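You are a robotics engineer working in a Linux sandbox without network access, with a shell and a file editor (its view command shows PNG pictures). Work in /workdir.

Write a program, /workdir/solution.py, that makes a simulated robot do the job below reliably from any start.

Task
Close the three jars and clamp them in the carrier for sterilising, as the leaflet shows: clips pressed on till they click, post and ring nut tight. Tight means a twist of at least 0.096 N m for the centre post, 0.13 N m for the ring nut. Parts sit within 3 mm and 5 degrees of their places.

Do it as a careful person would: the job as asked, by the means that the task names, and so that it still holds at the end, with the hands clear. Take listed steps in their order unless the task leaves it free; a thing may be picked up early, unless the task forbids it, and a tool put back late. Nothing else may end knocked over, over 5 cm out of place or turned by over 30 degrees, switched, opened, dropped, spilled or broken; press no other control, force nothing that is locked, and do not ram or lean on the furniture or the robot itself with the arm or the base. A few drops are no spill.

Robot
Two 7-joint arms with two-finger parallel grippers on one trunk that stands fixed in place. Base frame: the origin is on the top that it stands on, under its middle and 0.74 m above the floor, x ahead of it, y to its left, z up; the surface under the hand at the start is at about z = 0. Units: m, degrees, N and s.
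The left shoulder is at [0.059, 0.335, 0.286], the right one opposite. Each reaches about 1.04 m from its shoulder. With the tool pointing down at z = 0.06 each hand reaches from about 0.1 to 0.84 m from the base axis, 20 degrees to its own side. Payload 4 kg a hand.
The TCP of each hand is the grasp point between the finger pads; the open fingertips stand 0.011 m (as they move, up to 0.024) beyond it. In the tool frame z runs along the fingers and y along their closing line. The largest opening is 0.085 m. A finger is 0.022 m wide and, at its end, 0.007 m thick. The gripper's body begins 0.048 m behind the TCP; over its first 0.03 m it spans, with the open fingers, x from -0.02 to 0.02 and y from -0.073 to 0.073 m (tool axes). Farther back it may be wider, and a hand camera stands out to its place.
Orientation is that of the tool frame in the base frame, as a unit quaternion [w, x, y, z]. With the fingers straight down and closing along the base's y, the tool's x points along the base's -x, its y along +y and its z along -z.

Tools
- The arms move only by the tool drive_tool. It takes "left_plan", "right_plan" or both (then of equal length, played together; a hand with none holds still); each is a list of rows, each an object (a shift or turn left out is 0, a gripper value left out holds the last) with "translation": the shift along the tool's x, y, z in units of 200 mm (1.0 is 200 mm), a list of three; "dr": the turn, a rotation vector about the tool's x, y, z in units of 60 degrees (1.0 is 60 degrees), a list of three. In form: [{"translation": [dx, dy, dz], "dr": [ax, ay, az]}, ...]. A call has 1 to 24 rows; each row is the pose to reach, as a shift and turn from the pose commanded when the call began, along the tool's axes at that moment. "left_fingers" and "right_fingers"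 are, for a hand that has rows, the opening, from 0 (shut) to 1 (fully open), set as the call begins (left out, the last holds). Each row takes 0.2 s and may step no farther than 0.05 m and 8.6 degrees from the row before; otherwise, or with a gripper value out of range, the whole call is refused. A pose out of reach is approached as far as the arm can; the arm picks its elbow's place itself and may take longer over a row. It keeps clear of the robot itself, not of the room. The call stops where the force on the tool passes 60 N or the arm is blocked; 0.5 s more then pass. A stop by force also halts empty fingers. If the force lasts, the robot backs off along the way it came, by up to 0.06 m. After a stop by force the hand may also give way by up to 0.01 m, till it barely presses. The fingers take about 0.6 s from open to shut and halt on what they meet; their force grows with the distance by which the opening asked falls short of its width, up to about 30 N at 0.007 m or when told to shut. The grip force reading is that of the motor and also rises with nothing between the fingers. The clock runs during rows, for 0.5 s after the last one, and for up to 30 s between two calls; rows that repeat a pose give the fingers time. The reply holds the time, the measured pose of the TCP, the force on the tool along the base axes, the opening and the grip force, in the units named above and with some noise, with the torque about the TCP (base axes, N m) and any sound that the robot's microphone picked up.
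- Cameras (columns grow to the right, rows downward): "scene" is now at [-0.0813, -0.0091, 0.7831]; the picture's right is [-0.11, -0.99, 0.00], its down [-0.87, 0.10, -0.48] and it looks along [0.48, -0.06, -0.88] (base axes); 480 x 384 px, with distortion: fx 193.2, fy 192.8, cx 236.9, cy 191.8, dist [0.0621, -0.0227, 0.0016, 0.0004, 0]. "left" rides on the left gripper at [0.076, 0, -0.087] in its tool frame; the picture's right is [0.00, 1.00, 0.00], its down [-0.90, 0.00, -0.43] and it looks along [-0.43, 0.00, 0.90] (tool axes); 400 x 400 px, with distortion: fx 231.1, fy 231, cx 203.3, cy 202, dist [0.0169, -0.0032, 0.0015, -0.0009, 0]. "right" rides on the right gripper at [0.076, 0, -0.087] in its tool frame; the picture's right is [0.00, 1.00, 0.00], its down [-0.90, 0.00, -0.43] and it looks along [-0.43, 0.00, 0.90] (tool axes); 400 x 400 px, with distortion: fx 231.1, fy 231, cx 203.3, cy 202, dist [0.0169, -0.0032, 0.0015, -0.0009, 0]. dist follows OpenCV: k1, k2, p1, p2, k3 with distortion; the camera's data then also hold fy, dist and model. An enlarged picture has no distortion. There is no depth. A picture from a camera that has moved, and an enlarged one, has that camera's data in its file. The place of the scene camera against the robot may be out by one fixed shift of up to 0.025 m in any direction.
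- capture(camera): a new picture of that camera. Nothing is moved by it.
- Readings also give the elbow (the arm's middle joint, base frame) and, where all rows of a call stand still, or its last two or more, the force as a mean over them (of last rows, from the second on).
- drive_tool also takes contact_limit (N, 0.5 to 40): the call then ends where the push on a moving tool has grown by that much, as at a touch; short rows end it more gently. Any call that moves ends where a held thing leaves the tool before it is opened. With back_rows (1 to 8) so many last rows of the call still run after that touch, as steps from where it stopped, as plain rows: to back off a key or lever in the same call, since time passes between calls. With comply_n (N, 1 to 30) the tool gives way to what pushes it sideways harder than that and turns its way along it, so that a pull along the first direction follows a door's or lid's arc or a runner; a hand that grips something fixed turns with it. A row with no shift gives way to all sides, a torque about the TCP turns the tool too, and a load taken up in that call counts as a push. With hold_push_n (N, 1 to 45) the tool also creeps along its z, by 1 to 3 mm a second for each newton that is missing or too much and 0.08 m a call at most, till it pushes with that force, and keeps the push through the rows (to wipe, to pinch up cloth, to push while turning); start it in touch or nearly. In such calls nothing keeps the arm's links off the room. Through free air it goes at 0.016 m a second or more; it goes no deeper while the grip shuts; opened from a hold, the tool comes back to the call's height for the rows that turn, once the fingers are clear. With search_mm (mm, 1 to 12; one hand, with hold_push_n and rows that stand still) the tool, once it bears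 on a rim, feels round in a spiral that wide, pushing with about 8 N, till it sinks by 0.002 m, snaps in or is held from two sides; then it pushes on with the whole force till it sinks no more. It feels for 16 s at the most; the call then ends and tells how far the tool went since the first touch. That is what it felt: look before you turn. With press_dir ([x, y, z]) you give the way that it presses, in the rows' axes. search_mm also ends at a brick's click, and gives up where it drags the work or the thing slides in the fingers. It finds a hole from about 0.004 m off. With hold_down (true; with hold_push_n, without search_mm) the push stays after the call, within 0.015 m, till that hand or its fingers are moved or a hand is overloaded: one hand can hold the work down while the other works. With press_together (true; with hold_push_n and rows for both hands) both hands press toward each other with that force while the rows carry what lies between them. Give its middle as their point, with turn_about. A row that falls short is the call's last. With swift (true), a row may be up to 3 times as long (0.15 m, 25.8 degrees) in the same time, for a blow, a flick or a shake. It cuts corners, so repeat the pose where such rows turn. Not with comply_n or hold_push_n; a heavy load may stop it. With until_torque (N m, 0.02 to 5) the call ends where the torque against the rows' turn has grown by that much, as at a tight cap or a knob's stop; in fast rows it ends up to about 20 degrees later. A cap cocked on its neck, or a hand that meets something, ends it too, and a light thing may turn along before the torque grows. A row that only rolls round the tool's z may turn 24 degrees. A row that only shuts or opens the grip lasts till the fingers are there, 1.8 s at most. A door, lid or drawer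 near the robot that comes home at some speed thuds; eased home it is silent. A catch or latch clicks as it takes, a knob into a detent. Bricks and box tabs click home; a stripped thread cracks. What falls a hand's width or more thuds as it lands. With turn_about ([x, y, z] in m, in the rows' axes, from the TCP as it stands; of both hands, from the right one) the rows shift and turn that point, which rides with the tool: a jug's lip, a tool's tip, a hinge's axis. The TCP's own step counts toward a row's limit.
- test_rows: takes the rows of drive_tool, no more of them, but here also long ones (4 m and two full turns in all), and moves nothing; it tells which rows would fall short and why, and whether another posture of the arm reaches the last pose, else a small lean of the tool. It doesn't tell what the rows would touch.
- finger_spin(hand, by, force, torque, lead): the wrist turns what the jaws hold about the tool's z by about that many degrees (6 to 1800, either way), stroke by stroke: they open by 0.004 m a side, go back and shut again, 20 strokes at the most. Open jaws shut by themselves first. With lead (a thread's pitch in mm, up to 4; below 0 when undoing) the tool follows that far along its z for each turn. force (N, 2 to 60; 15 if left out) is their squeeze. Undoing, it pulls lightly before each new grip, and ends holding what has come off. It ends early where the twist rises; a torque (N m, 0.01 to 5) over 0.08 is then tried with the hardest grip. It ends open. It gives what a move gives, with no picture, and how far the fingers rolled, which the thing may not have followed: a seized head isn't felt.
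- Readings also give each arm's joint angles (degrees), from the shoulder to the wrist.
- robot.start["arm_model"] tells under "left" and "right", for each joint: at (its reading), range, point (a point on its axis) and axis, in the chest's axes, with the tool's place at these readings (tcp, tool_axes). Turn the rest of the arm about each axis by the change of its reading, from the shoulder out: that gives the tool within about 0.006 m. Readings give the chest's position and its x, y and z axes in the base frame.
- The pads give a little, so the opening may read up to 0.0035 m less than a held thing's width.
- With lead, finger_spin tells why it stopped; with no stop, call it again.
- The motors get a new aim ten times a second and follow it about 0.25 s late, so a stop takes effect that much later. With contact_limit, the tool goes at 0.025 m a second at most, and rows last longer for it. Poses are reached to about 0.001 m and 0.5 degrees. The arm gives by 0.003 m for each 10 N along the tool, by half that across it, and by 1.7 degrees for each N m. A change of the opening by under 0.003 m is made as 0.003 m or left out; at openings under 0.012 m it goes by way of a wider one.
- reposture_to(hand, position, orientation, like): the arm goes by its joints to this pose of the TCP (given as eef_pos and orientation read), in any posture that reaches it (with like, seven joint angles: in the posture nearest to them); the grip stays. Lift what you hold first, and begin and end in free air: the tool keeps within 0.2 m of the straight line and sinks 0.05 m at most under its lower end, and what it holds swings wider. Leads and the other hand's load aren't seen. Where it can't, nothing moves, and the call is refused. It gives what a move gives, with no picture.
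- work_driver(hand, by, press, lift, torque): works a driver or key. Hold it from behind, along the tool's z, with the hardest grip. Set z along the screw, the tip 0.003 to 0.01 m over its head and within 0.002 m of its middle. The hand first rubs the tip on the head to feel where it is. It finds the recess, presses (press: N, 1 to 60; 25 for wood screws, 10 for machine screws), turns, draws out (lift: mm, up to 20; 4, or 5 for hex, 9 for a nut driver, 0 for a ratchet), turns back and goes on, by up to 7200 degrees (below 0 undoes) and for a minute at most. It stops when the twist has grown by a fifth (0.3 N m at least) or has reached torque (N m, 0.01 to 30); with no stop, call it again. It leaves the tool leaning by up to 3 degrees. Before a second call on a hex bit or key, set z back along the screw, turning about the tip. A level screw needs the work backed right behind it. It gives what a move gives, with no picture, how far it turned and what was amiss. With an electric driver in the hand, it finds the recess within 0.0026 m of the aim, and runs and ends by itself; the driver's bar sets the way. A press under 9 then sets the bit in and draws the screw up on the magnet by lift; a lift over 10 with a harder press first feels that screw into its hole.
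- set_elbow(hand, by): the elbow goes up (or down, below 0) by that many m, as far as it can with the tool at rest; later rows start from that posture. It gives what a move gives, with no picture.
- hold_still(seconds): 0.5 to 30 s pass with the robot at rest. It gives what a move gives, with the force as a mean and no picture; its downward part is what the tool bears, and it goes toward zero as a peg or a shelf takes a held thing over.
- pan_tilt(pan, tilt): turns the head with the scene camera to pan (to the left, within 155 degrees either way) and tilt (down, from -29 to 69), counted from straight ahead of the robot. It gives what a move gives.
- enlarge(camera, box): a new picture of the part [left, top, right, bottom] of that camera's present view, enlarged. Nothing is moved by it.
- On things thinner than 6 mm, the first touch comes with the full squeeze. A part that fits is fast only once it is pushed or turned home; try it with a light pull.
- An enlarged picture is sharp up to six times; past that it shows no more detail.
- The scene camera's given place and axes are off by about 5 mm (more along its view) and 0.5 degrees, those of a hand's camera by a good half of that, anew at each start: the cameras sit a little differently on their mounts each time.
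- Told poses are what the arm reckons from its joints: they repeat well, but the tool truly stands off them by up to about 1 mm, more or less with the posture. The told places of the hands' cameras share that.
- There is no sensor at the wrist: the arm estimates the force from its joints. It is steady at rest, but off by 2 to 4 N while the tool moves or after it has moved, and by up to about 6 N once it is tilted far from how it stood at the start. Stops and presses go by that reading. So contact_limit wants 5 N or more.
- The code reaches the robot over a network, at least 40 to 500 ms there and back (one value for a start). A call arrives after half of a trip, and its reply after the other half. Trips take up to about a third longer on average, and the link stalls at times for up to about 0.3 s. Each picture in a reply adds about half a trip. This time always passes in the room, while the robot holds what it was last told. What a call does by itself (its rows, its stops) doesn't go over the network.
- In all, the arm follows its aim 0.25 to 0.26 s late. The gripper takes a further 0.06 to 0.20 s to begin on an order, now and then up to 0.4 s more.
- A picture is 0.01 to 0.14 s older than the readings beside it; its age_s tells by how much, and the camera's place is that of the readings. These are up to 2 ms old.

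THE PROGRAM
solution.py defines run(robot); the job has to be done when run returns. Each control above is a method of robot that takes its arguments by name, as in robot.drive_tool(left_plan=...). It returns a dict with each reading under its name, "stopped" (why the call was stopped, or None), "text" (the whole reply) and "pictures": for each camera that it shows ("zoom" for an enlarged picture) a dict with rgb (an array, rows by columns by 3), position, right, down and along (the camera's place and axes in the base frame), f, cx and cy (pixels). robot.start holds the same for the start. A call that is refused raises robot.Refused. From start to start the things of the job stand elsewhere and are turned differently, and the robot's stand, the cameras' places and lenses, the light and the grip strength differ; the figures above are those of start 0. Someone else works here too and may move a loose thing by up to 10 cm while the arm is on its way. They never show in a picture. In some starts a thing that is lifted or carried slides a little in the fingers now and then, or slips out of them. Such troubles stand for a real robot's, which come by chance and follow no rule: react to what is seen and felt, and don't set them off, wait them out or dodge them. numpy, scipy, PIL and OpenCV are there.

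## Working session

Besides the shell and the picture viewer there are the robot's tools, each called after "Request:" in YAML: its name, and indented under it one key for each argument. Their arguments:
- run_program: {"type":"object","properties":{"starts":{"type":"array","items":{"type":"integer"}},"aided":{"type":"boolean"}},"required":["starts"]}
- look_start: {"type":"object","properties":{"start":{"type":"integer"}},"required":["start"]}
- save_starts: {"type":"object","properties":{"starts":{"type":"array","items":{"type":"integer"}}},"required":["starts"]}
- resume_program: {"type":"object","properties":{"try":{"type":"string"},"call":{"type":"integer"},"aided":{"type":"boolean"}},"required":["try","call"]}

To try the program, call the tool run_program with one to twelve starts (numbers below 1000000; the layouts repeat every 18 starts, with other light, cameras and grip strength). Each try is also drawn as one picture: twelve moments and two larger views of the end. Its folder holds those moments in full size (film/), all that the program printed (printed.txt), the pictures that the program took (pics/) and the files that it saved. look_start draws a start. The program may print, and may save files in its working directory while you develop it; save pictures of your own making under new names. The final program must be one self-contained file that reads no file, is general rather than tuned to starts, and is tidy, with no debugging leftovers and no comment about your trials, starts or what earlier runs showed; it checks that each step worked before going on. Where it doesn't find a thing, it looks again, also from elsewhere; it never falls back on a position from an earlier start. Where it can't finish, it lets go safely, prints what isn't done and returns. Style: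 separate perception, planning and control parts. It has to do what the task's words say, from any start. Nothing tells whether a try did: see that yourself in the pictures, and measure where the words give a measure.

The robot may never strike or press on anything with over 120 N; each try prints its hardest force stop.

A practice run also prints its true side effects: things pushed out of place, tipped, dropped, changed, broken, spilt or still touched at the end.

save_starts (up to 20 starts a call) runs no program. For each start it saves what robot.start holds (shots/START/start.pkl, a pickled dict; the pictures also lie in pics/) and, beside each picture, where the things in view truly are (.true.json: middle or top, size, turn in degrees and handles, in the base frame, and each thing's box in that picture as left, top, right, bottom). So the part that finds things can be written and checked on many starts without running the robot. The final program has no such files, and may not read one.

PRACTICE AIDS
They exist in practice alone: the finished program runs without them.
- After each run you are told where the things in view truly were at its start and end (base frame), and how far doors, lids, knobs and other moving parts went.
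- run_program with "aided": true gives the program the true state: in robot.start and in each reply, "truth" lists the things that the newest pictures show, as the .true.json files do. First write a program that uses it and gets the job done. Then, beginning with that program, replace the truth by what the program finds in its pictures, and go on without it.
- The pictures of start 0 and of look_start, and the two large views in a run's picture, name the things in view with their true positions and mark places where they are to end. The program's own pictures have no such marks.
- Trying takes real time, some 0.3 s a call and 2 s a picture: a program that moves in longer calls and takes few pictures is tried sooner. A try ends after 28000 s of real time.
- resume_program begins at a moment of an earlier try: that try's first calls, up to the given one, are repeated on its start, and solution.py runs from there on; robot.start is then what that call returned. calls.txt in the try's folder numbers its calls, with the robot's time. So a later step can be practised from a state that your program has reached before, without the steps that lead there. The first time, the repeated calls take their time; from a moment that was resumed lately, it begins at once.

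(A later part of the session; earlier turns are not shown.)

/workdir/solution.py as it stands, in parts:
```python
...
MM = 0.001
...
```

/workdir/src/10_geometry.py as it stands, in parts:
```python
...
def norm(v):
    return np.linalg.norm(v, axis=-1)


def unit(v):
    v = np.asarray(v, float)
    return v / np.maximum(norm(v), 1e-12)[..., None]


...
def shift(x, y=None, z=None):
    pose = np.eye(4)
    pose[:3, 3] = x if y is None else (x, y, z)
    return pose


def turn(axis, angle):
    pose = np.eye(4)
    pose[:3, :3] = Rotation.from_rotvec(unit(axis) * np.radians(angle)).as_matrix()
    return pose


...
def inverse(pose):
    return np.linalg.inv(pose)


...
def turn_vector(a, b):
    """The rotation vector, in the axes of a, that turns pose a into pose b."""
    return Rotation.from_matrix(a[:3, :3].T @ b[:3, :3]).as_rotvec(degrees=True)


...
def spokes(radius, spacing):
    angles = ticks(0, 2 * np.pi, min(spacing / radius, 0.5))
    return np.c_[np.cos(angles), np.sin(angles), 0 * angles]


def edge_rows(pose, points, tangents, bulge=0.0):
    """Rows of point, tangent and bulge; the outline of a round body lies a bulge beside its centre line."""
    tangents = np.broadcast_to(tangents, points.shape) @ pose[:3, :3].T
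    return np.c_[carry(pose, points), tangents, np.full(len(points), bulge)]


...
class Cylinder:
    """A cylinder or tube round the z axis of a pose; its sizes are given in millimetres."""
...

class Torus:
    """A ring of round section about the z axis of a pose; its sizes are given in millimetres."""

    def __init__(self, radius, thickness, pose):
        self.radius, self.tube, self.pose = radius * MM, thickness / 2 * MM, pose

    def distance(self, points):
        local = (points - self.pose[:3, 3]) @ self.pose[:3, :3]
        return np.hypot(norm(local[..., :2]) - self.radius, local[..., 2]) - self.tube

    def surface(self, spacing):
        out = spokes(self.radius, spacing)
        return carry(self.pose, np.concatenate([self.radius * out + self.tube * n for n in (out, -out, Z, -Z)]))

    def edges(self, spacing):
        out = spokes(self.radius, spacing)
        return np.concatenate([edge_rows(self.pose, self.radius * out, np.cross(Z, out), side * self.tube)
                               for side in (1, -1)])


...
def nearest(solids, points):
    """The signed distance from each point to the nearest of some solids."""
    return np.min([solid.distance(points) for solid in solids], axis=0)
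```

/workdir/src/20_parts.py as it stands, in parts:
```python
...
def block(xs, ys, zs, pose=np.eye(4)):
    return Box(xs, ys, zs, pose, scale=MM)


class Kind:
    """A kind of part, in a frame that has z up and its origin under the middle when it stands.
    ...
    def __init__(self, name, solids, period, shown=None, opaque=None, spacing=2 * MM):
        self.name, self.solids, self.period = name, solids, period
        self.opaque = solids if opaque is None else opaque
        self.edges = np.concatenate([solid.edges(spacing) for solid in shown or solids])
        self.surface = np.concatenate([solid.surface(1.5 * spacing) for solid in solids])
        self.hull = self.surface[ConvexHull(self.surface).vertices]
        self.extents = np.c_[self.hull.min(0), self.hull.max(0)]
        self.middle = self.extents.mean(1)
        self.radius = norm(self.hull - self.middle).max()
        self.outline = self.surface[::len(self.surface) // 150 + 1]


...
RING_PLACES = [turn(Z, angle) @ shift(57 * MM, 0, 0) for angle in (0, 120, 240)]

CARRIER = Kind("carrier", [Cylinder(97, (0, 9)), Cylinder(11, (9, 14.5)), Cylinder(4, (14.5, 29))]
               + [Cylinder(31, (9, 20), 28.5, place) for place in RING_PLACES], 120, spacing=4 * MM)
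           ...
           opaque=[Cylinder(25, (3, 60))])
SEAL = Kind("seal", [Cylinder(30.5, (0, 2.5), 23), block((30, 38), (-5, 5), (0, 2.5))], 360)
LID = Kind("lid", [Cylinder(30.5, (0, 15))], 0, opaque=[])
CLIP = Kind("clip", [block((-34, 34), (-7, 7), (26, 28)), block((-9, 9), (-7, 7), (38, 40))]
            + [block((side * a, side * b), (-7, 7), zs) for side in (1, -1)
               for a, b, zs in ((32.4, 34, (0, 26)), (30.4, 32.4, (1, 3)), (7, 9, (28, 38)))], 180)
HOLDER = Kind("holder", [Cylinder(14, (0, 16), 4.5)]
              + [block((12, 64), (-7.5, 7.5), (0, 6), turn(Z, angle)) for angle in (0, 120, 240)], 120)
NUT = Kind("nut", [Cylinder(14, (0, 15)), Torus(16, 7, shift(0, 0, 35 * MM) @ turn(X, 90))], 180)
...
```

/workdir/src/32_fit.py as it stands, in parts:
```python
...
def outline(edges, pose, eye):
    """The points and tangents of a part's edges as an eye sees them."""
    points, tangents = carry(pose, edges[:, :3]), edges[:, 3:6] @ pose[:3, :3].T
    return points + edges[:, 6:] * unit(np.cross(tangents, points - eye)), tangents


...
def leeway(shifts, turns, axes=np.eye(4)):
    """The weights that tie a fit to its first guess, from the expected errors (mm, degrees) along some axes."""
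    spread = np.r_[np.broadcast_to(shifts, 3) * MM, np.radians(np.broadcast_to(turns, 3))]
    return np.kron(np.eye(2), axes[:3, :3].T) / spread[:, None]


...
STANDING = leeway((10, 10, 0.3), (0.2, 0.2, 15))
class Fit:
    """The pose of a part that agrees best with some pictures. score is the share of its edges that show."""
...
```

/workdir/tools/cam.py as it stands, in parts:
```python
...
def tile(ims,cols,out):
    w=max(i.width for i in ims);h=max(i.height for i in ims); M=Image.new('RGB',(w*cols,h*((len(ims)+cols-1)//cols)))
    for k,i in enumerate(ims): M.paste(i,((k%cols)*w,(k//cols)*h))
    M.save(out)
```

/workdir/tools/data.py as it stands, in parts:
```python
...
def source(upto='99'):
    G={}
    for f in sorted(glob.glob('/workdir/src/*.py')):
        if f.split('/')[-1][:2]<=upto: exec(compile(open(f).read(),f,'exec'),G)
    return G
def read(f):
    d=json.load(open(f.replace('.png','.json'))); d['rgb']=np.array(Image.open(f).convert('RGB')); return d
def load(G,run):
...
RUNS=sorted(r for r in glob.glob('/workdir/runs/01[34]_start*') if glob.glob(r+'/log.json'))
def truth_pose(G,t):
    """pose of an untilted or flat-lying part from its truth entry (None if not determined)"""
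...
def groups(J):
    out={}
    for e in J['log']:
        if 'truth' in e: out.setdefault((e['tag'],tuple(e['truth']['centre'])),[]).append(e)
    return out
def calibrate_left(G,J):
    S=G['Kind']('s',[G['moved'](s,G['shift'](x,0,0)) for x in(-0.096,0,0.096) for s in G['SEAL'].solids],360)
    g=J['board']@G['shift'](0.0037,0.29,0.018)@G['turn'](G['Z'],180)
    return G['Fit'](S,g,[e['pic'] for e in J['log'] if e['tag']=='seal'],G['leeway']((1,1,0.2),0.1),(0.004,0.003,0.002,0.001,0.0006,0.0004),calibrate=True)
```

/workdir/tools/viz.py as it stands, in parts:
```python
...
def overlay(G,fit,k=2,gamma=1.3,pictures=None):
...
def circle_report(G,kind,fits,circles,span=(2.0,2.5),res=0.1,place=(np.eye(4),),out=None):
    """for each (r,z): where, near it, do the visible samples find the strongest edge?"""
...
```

View /workdir/v/b.png

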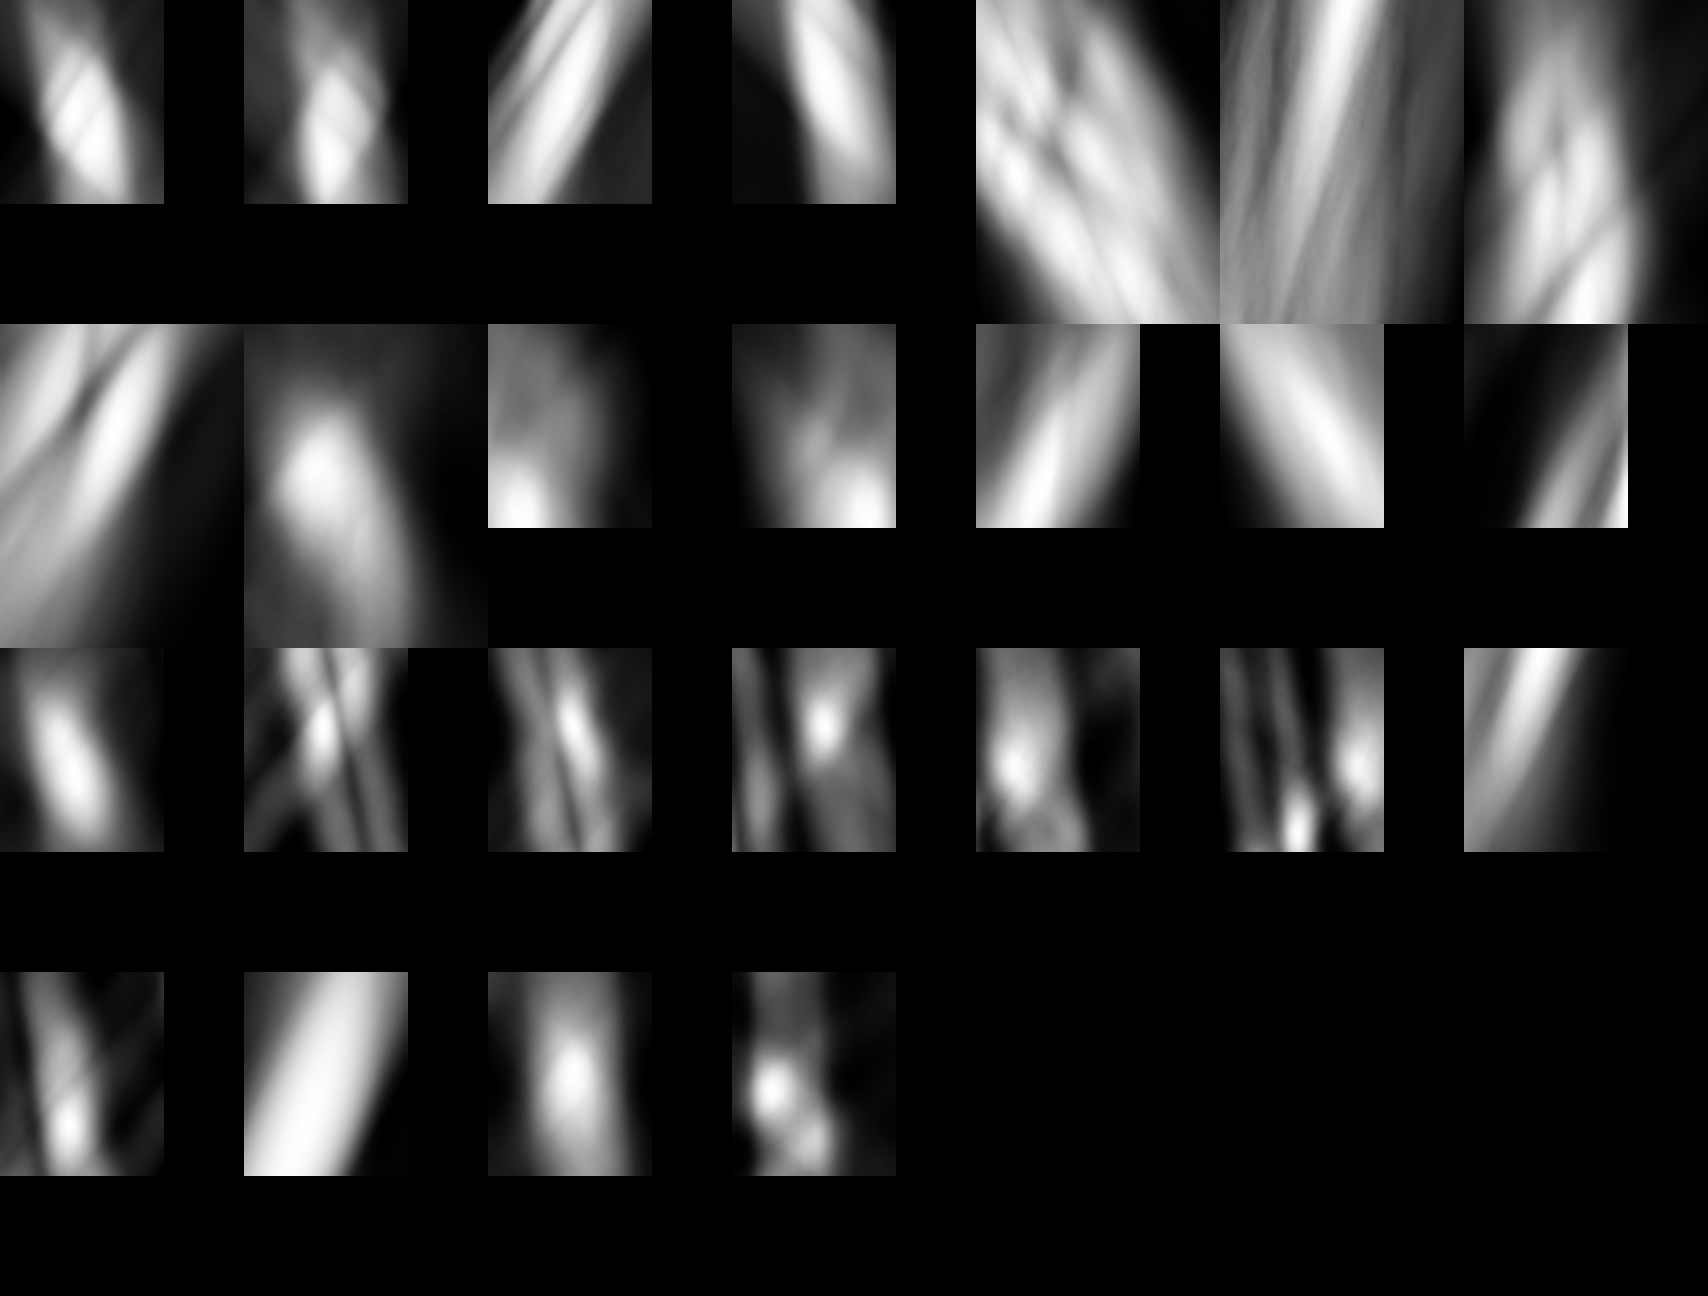

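View /workdir/v/a.png

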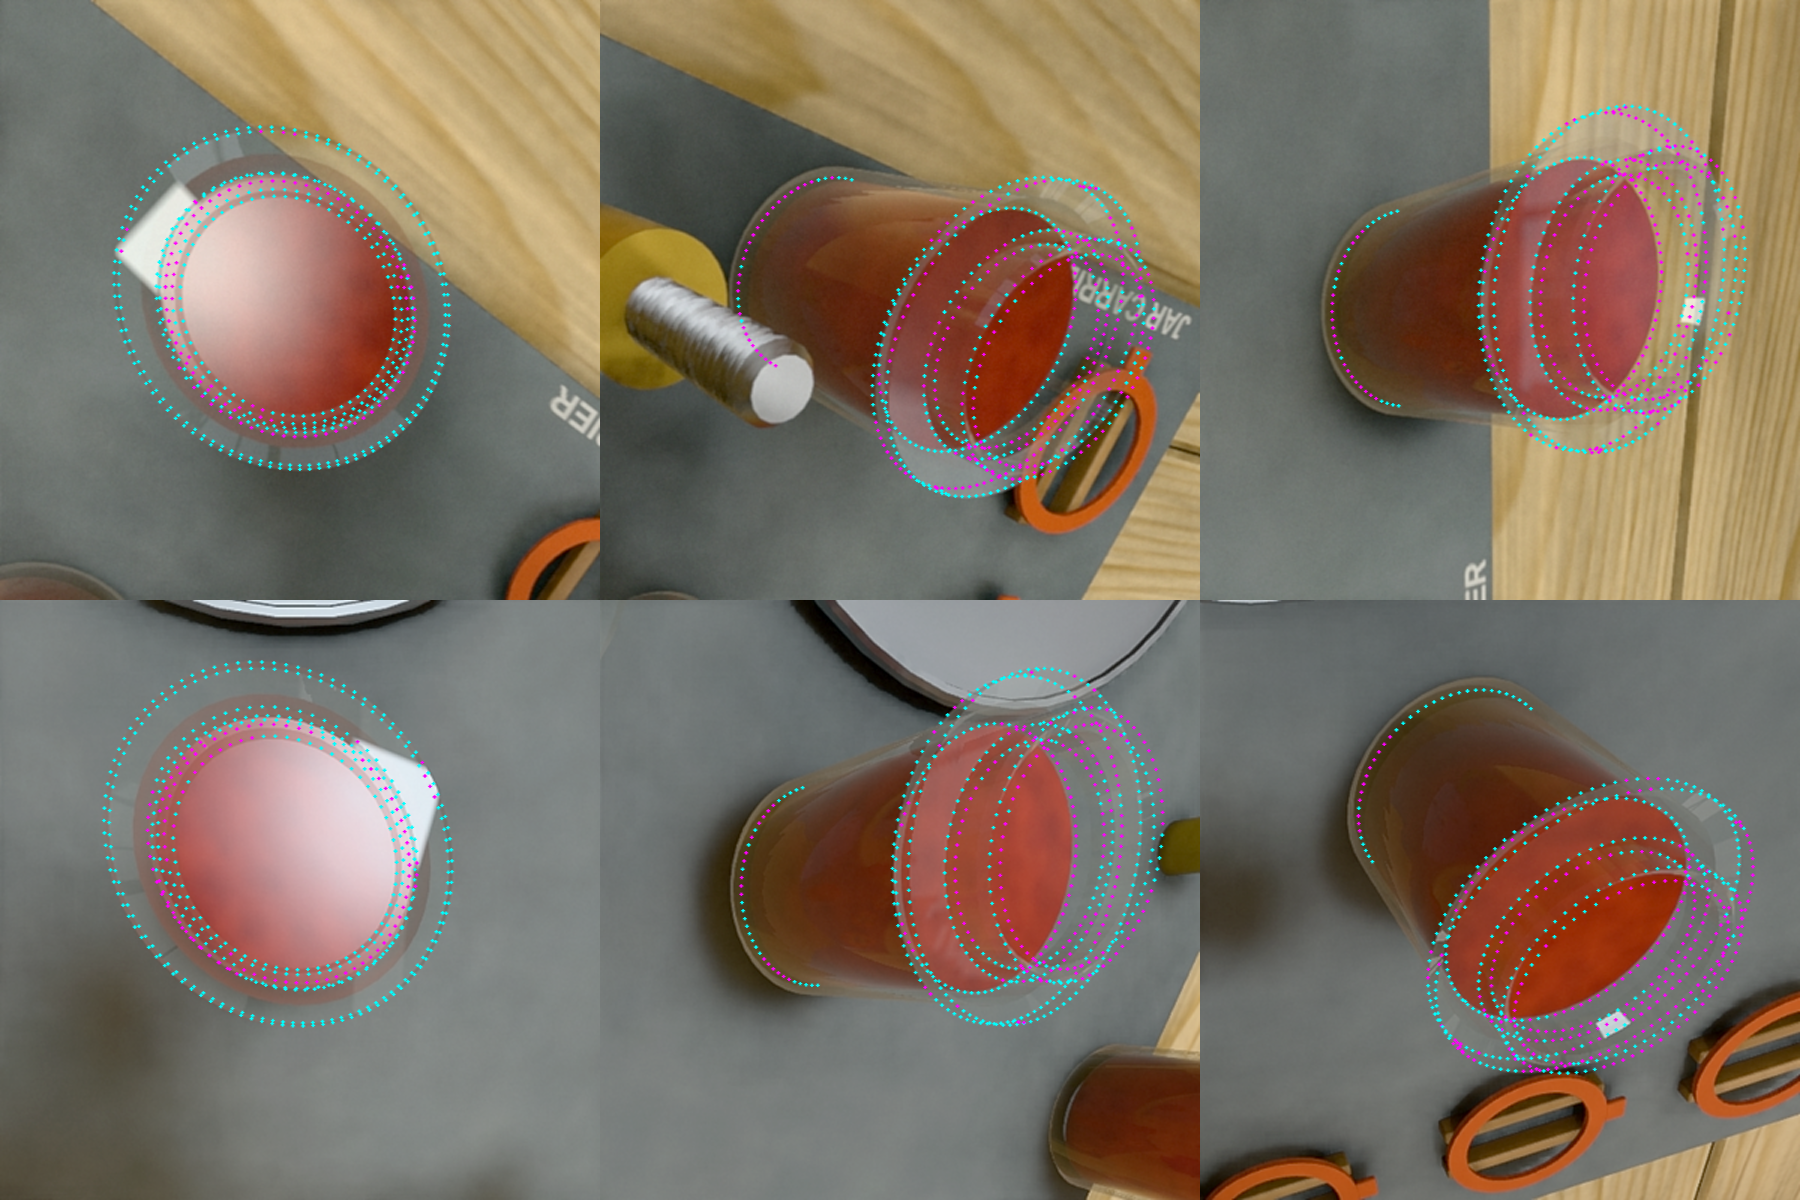

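```bash
cd /workdir && python3 - <<'E'
s=open('/workdir/src/32_fit.py').read()
s=s.replace('''    return points + edges[:, 6:] * unit(np.cross(tangents, points - eye)), tangents''','''    bulge, aside = edges[:, 6:], np.cross(tangents, points - eye)
    sine = np.clip(bulge / np.maximum(norm(aside), MM)[:, None], -0.5, 0.5)
    return points + bulge * (np.sqrt(1 - sine ** 2) * unit(aside) + sine * np.cross(tangents, unit(aside))), tangents''')
open('/workdir/src/32_fit.py','w').write(s)
s=open('/workdir/src/10_geometry.py').read()
s=s.replace('''class Torus:''','''class Circle:
    """An edge alone, round the z axis of a pose; its sizes are given in millimetres."""

    def __init__(self, radius, height, pose=np.eye(4)):
        self.radius, self.height, self.pose = radius * MM, height * MM, pose

    def edges(self, spacing):
        out = spokes(self.radius, spacing)
        return edge_rows(self.pose, self.radius * out + self.height * Z, np.cross(Z, out))


class Torus:''')
open('/workdir/src/10_geometry.py','w').write(s)
s=open('/workdir/src/20_parts.py').read()
i=s.index('CARRIER = '); j=s.index('SEAL = ')
s=s[:i]+'''CARRIER = Kind("carrier", [Cylinder(98, (0, 6.5)), Cylinder(95, (6.5, 8.7)), Cylinder(11, (8.7, 14.3)), Cylinder(4, (14.3, 29))]
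               + [Cylinder(31.2, (8.7, 18.7), 29, place) for place in RING_PLACES], 120, spacing=4 * MM)
POST = Kind("post", [Cylinder(9, (0, 97)), Cylinder(4, (97, 123)), Cylinder(2.9, (123, 124.3))], 0)
JAR = Kind("jar", [Cylinder(27.5, (0, 66.5)), Cylinder(31, (66.5, 70.5)), Cylinder(22.5, (70.5, 80))], 0,
           shown=[Cylinder(24.9, (3, 59.5)), Cylinder(27.5, (1, 65)), Circle(31, 66.5), Circle(31, 70.5),
                  Circle(22.7, 70.5), Circle(21.4, 79.8), Circle(20, 78)],
           opaque=[Cylinder(24.9, (3, 59.5))])
'''+s[j:]
s=s.replace("Cylinder(30.5, (0, 2.5), 23), block((30, 38)","Cylinder(30.5, (0, 2.5), 23.1), block((30, 37.7)")
s=s.replace('''        self.surface = np''','''        self.edges = self.edges[(self.edges[:, 6] != 0) | (nearest(self.opaque or [], self.edges[:, :3]) > -0.2 * MM)] if self.opaque else self.edges
        self.surface = np''') if False else s
open('/workdir/src/20_parts.py','w').write(s)
E
cat > /tmp/t.py <<'E'
import sys,time; sys.path.insert(0,'/workdir/tools')
from data import *; from viz import *; from cam import tile
G=source(); globals().update(G); np.set_printoptions(precision=2,suppress=True,linewidth=200)
D=[];L=[];H=[];C=[];N=[]
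for run in RUNS:
    J=load(G,run); calibrate_left(G,J); E0=J['cams']['left'].error; J['cams']['left'].error=np.eye(4)
    g=J['board']@shift(0.04,0,0.01)@turn(Z,180); out=[]
    for side in('left','right'):
        f=Fit(CARRIER,g,[e['pic'] for e in J['log'] if e['tag']=='carrier' and e['side']==side],STANDING,(0.004,0.003,0.002,0.001,0.0006,0.0004),calibrate=True); out+=['%.2f'%f.score,(f.pose-g)[:3,3]*1000]
    d=inverse(E0)@J['cams']['left'].error; E=J['cams']['right'].error; D.append(np.r_[d[:3,3]*1000,turn_vector(np.eye(4),d),E[:3,3]*1000,turn_vector(np.eye(4),E)])
    print(run[-2:],*out,D[-1])
    for (n,c),es in groups(J).items():
        p=truth_pose(G,es[0]['truth']); pics=[e['pic'] for e in es]
        if p is None: continue
        if n=='lid': L.append(Fit(LID,p,pics,leeway((1,1,0.1),0.1)))
        if n=='holder': H.append(Fit(HOLDER,p,pics,STANDING))
        if n=='clip': C.append(Fit(CLIP,p,pics,leeway((1,1,0.2),(0.2,0.2,1))))
        if n=='nut': N.append(Fit(NUT,p,pics,STANDING))
print(np.mean(D,0),np.std(D,0))
print('lid'); ims=circle_report(G,LID,L[::2],[(30.5,0),(30.5,12),(30.5,15),(23,0),(23,10),(12,15),(12,12)],(2.5,3))
print('holder'); ims=circle_report(G,HOLDER,H,[(14,16),(4.5,16)])
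print('nut'); ims=circle_report(G,NUT,N,[(14,0),(14,15)])
tile(overlay(G,L[0],1.5)+overlay(G,C[0],1.5)+overlay(G,H[0],1.5)[1:2]+overlay(G,N[0],1.5)[1:],3,'/workdir/v/a.png')
print([round(c.score,2).item() for c in C],[round(c.score,2).item() for c in L])
E
python3 /tmp/t.py
```

```text
18 0.63 [-0.2  -0.56  0.01] 0.62 [ 0.45 -0.24 -0.21] [-0.12  0.58 -2.03 -0.    0.15 -0.13 -2.5   1.98 -3.81 -0.44 -0.26  0.08]
19 0.59 [ 0.77  1.22 -0.08] 0.60 [ 1.18  0.21 -0.09] [ 0.04 -0.66 -2.07 -0.33  0.01 -0.12  0.98  1.46  1.84 -0.1  -0.12 -0.13]
20 0.63 [-0.27  0.57 -0.01] 0.61 [ 0.67  1.25 -0.1 ] [ 0.02  0.56 -1.85 -0.09  0.04 -0.19  0.98  1.45 -0.1  -0.26 -0.11 -0.12]
21 0.64 [ 0.62 -0.31  0.05] 0.63 [-0.46 -0.24 -0.15] [-0.06 -0.15 -2.09 -0.22 -0.01  0.17  0.8  -0.07 -5.9  -0.09  0.07  0.15]
23 0.61 [ 0.1  -0.55 -0.06] 0.61 [-1.04  0.2  -0.05] [-0.98 -0.69 -1.61 -0.23  0.08  0.19  1.08 -1.16 -2.13 -0.15  0.16  0.04]
24 0.64 [ 0.12 -0.21 -0.12] 0.61 [ 0.33 -0.97 -0.13] [-0.06 -0.34 -2.2  -0.2   0.02  0.06 -0.16  1.84 -3.14 -0.16 -0.17 -0.11]
25 0.54 [ 0.5  -0.19  0.03] 0.56 [-0.28 -0.58  0.03] [-0.24 -0.75 -0.61 -0.25  0.1  -0.09  1.05 -2.54 -4.81 -0.29  0.06  0.  ]
26 0.62 [ 0.33  0.72 -0.08] 0.63 [0.32 0.24 0.07] [-0.23 -0.36 -2.23 -0.26  0.08 -0.03 -2.89 -2.05  6.11 -0.12 -0.02  0.19]
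[-0.2  -0.23 -1.84 -0.2   0.06 -0.02 -0.08  0.11 -1.49 -0.2  -0.05  0.01] [0.31 0.5  0.5  0.1  0.05 0.13 1.56 1.71 3.7  0.11 0.13 0.12]
lid
  circle 30.5 0 -> 30.6 0.3 strength 0.46 (now 0.43, floor 0.21) n=1056
  circle 30.5 12 -> 30.7 10.7 strength 0.54 (now 0.40, floor 0.21) n=1056
  circle 30.5 15 -> 29.0 12.4 strength 0.42 (now 0.21, floor 0.17) n=1056
  circle 23 0 -> 24.6 0.0 strength 0.47 (now 0.14, floor 0.17) n=1056
  circle 23 10 -> 23.7 7.8 strength 0.51 (now 0.25, floor 0.14) n=1056
  circle 12 15 -> 12.1 12.3 strength 0.41 (now 0.22, floor 0.13) n=1056
  circle 12 12 -> 12.1 12.3 strength 0.41 (now 0.38, floor 0.12) n=1056
holder
  circle 14 16 -> 14.0 16.4 strength 0.67 (now 0.66, floor 0.39) n=672
  circle 4.5 16 -> 4.4 16.4 strength 0.82 (now 0.81, floor 0.55) n=609
nut
  circle 14 0 -> 13.8 0.1 strength 0.78 (now 0.77, floor 0.40) n=64
  circle 14 15 -> 13.9 14.7 strength 0.80 (now 0.79, floor 0.46) n=153
[0.73, 0.73, 0.74, 0.62, 0.72, 0.68, 0.75, 0.72, 0.72, 0.04, 0.68, 0.69, 0.71, 0.4, 0.73, 0.73, 0.68, 0.76, 0.72] [0.53, 0.54, 0.54, 0.42, 0.43, 0.51, 0.53, 0.04, 0.55, 0.54, 0.38, 0.38, 0.46, 0.52, 0.49, 0.54, 0.41, 0.39, 0.49, 0.5, 0.51]
```

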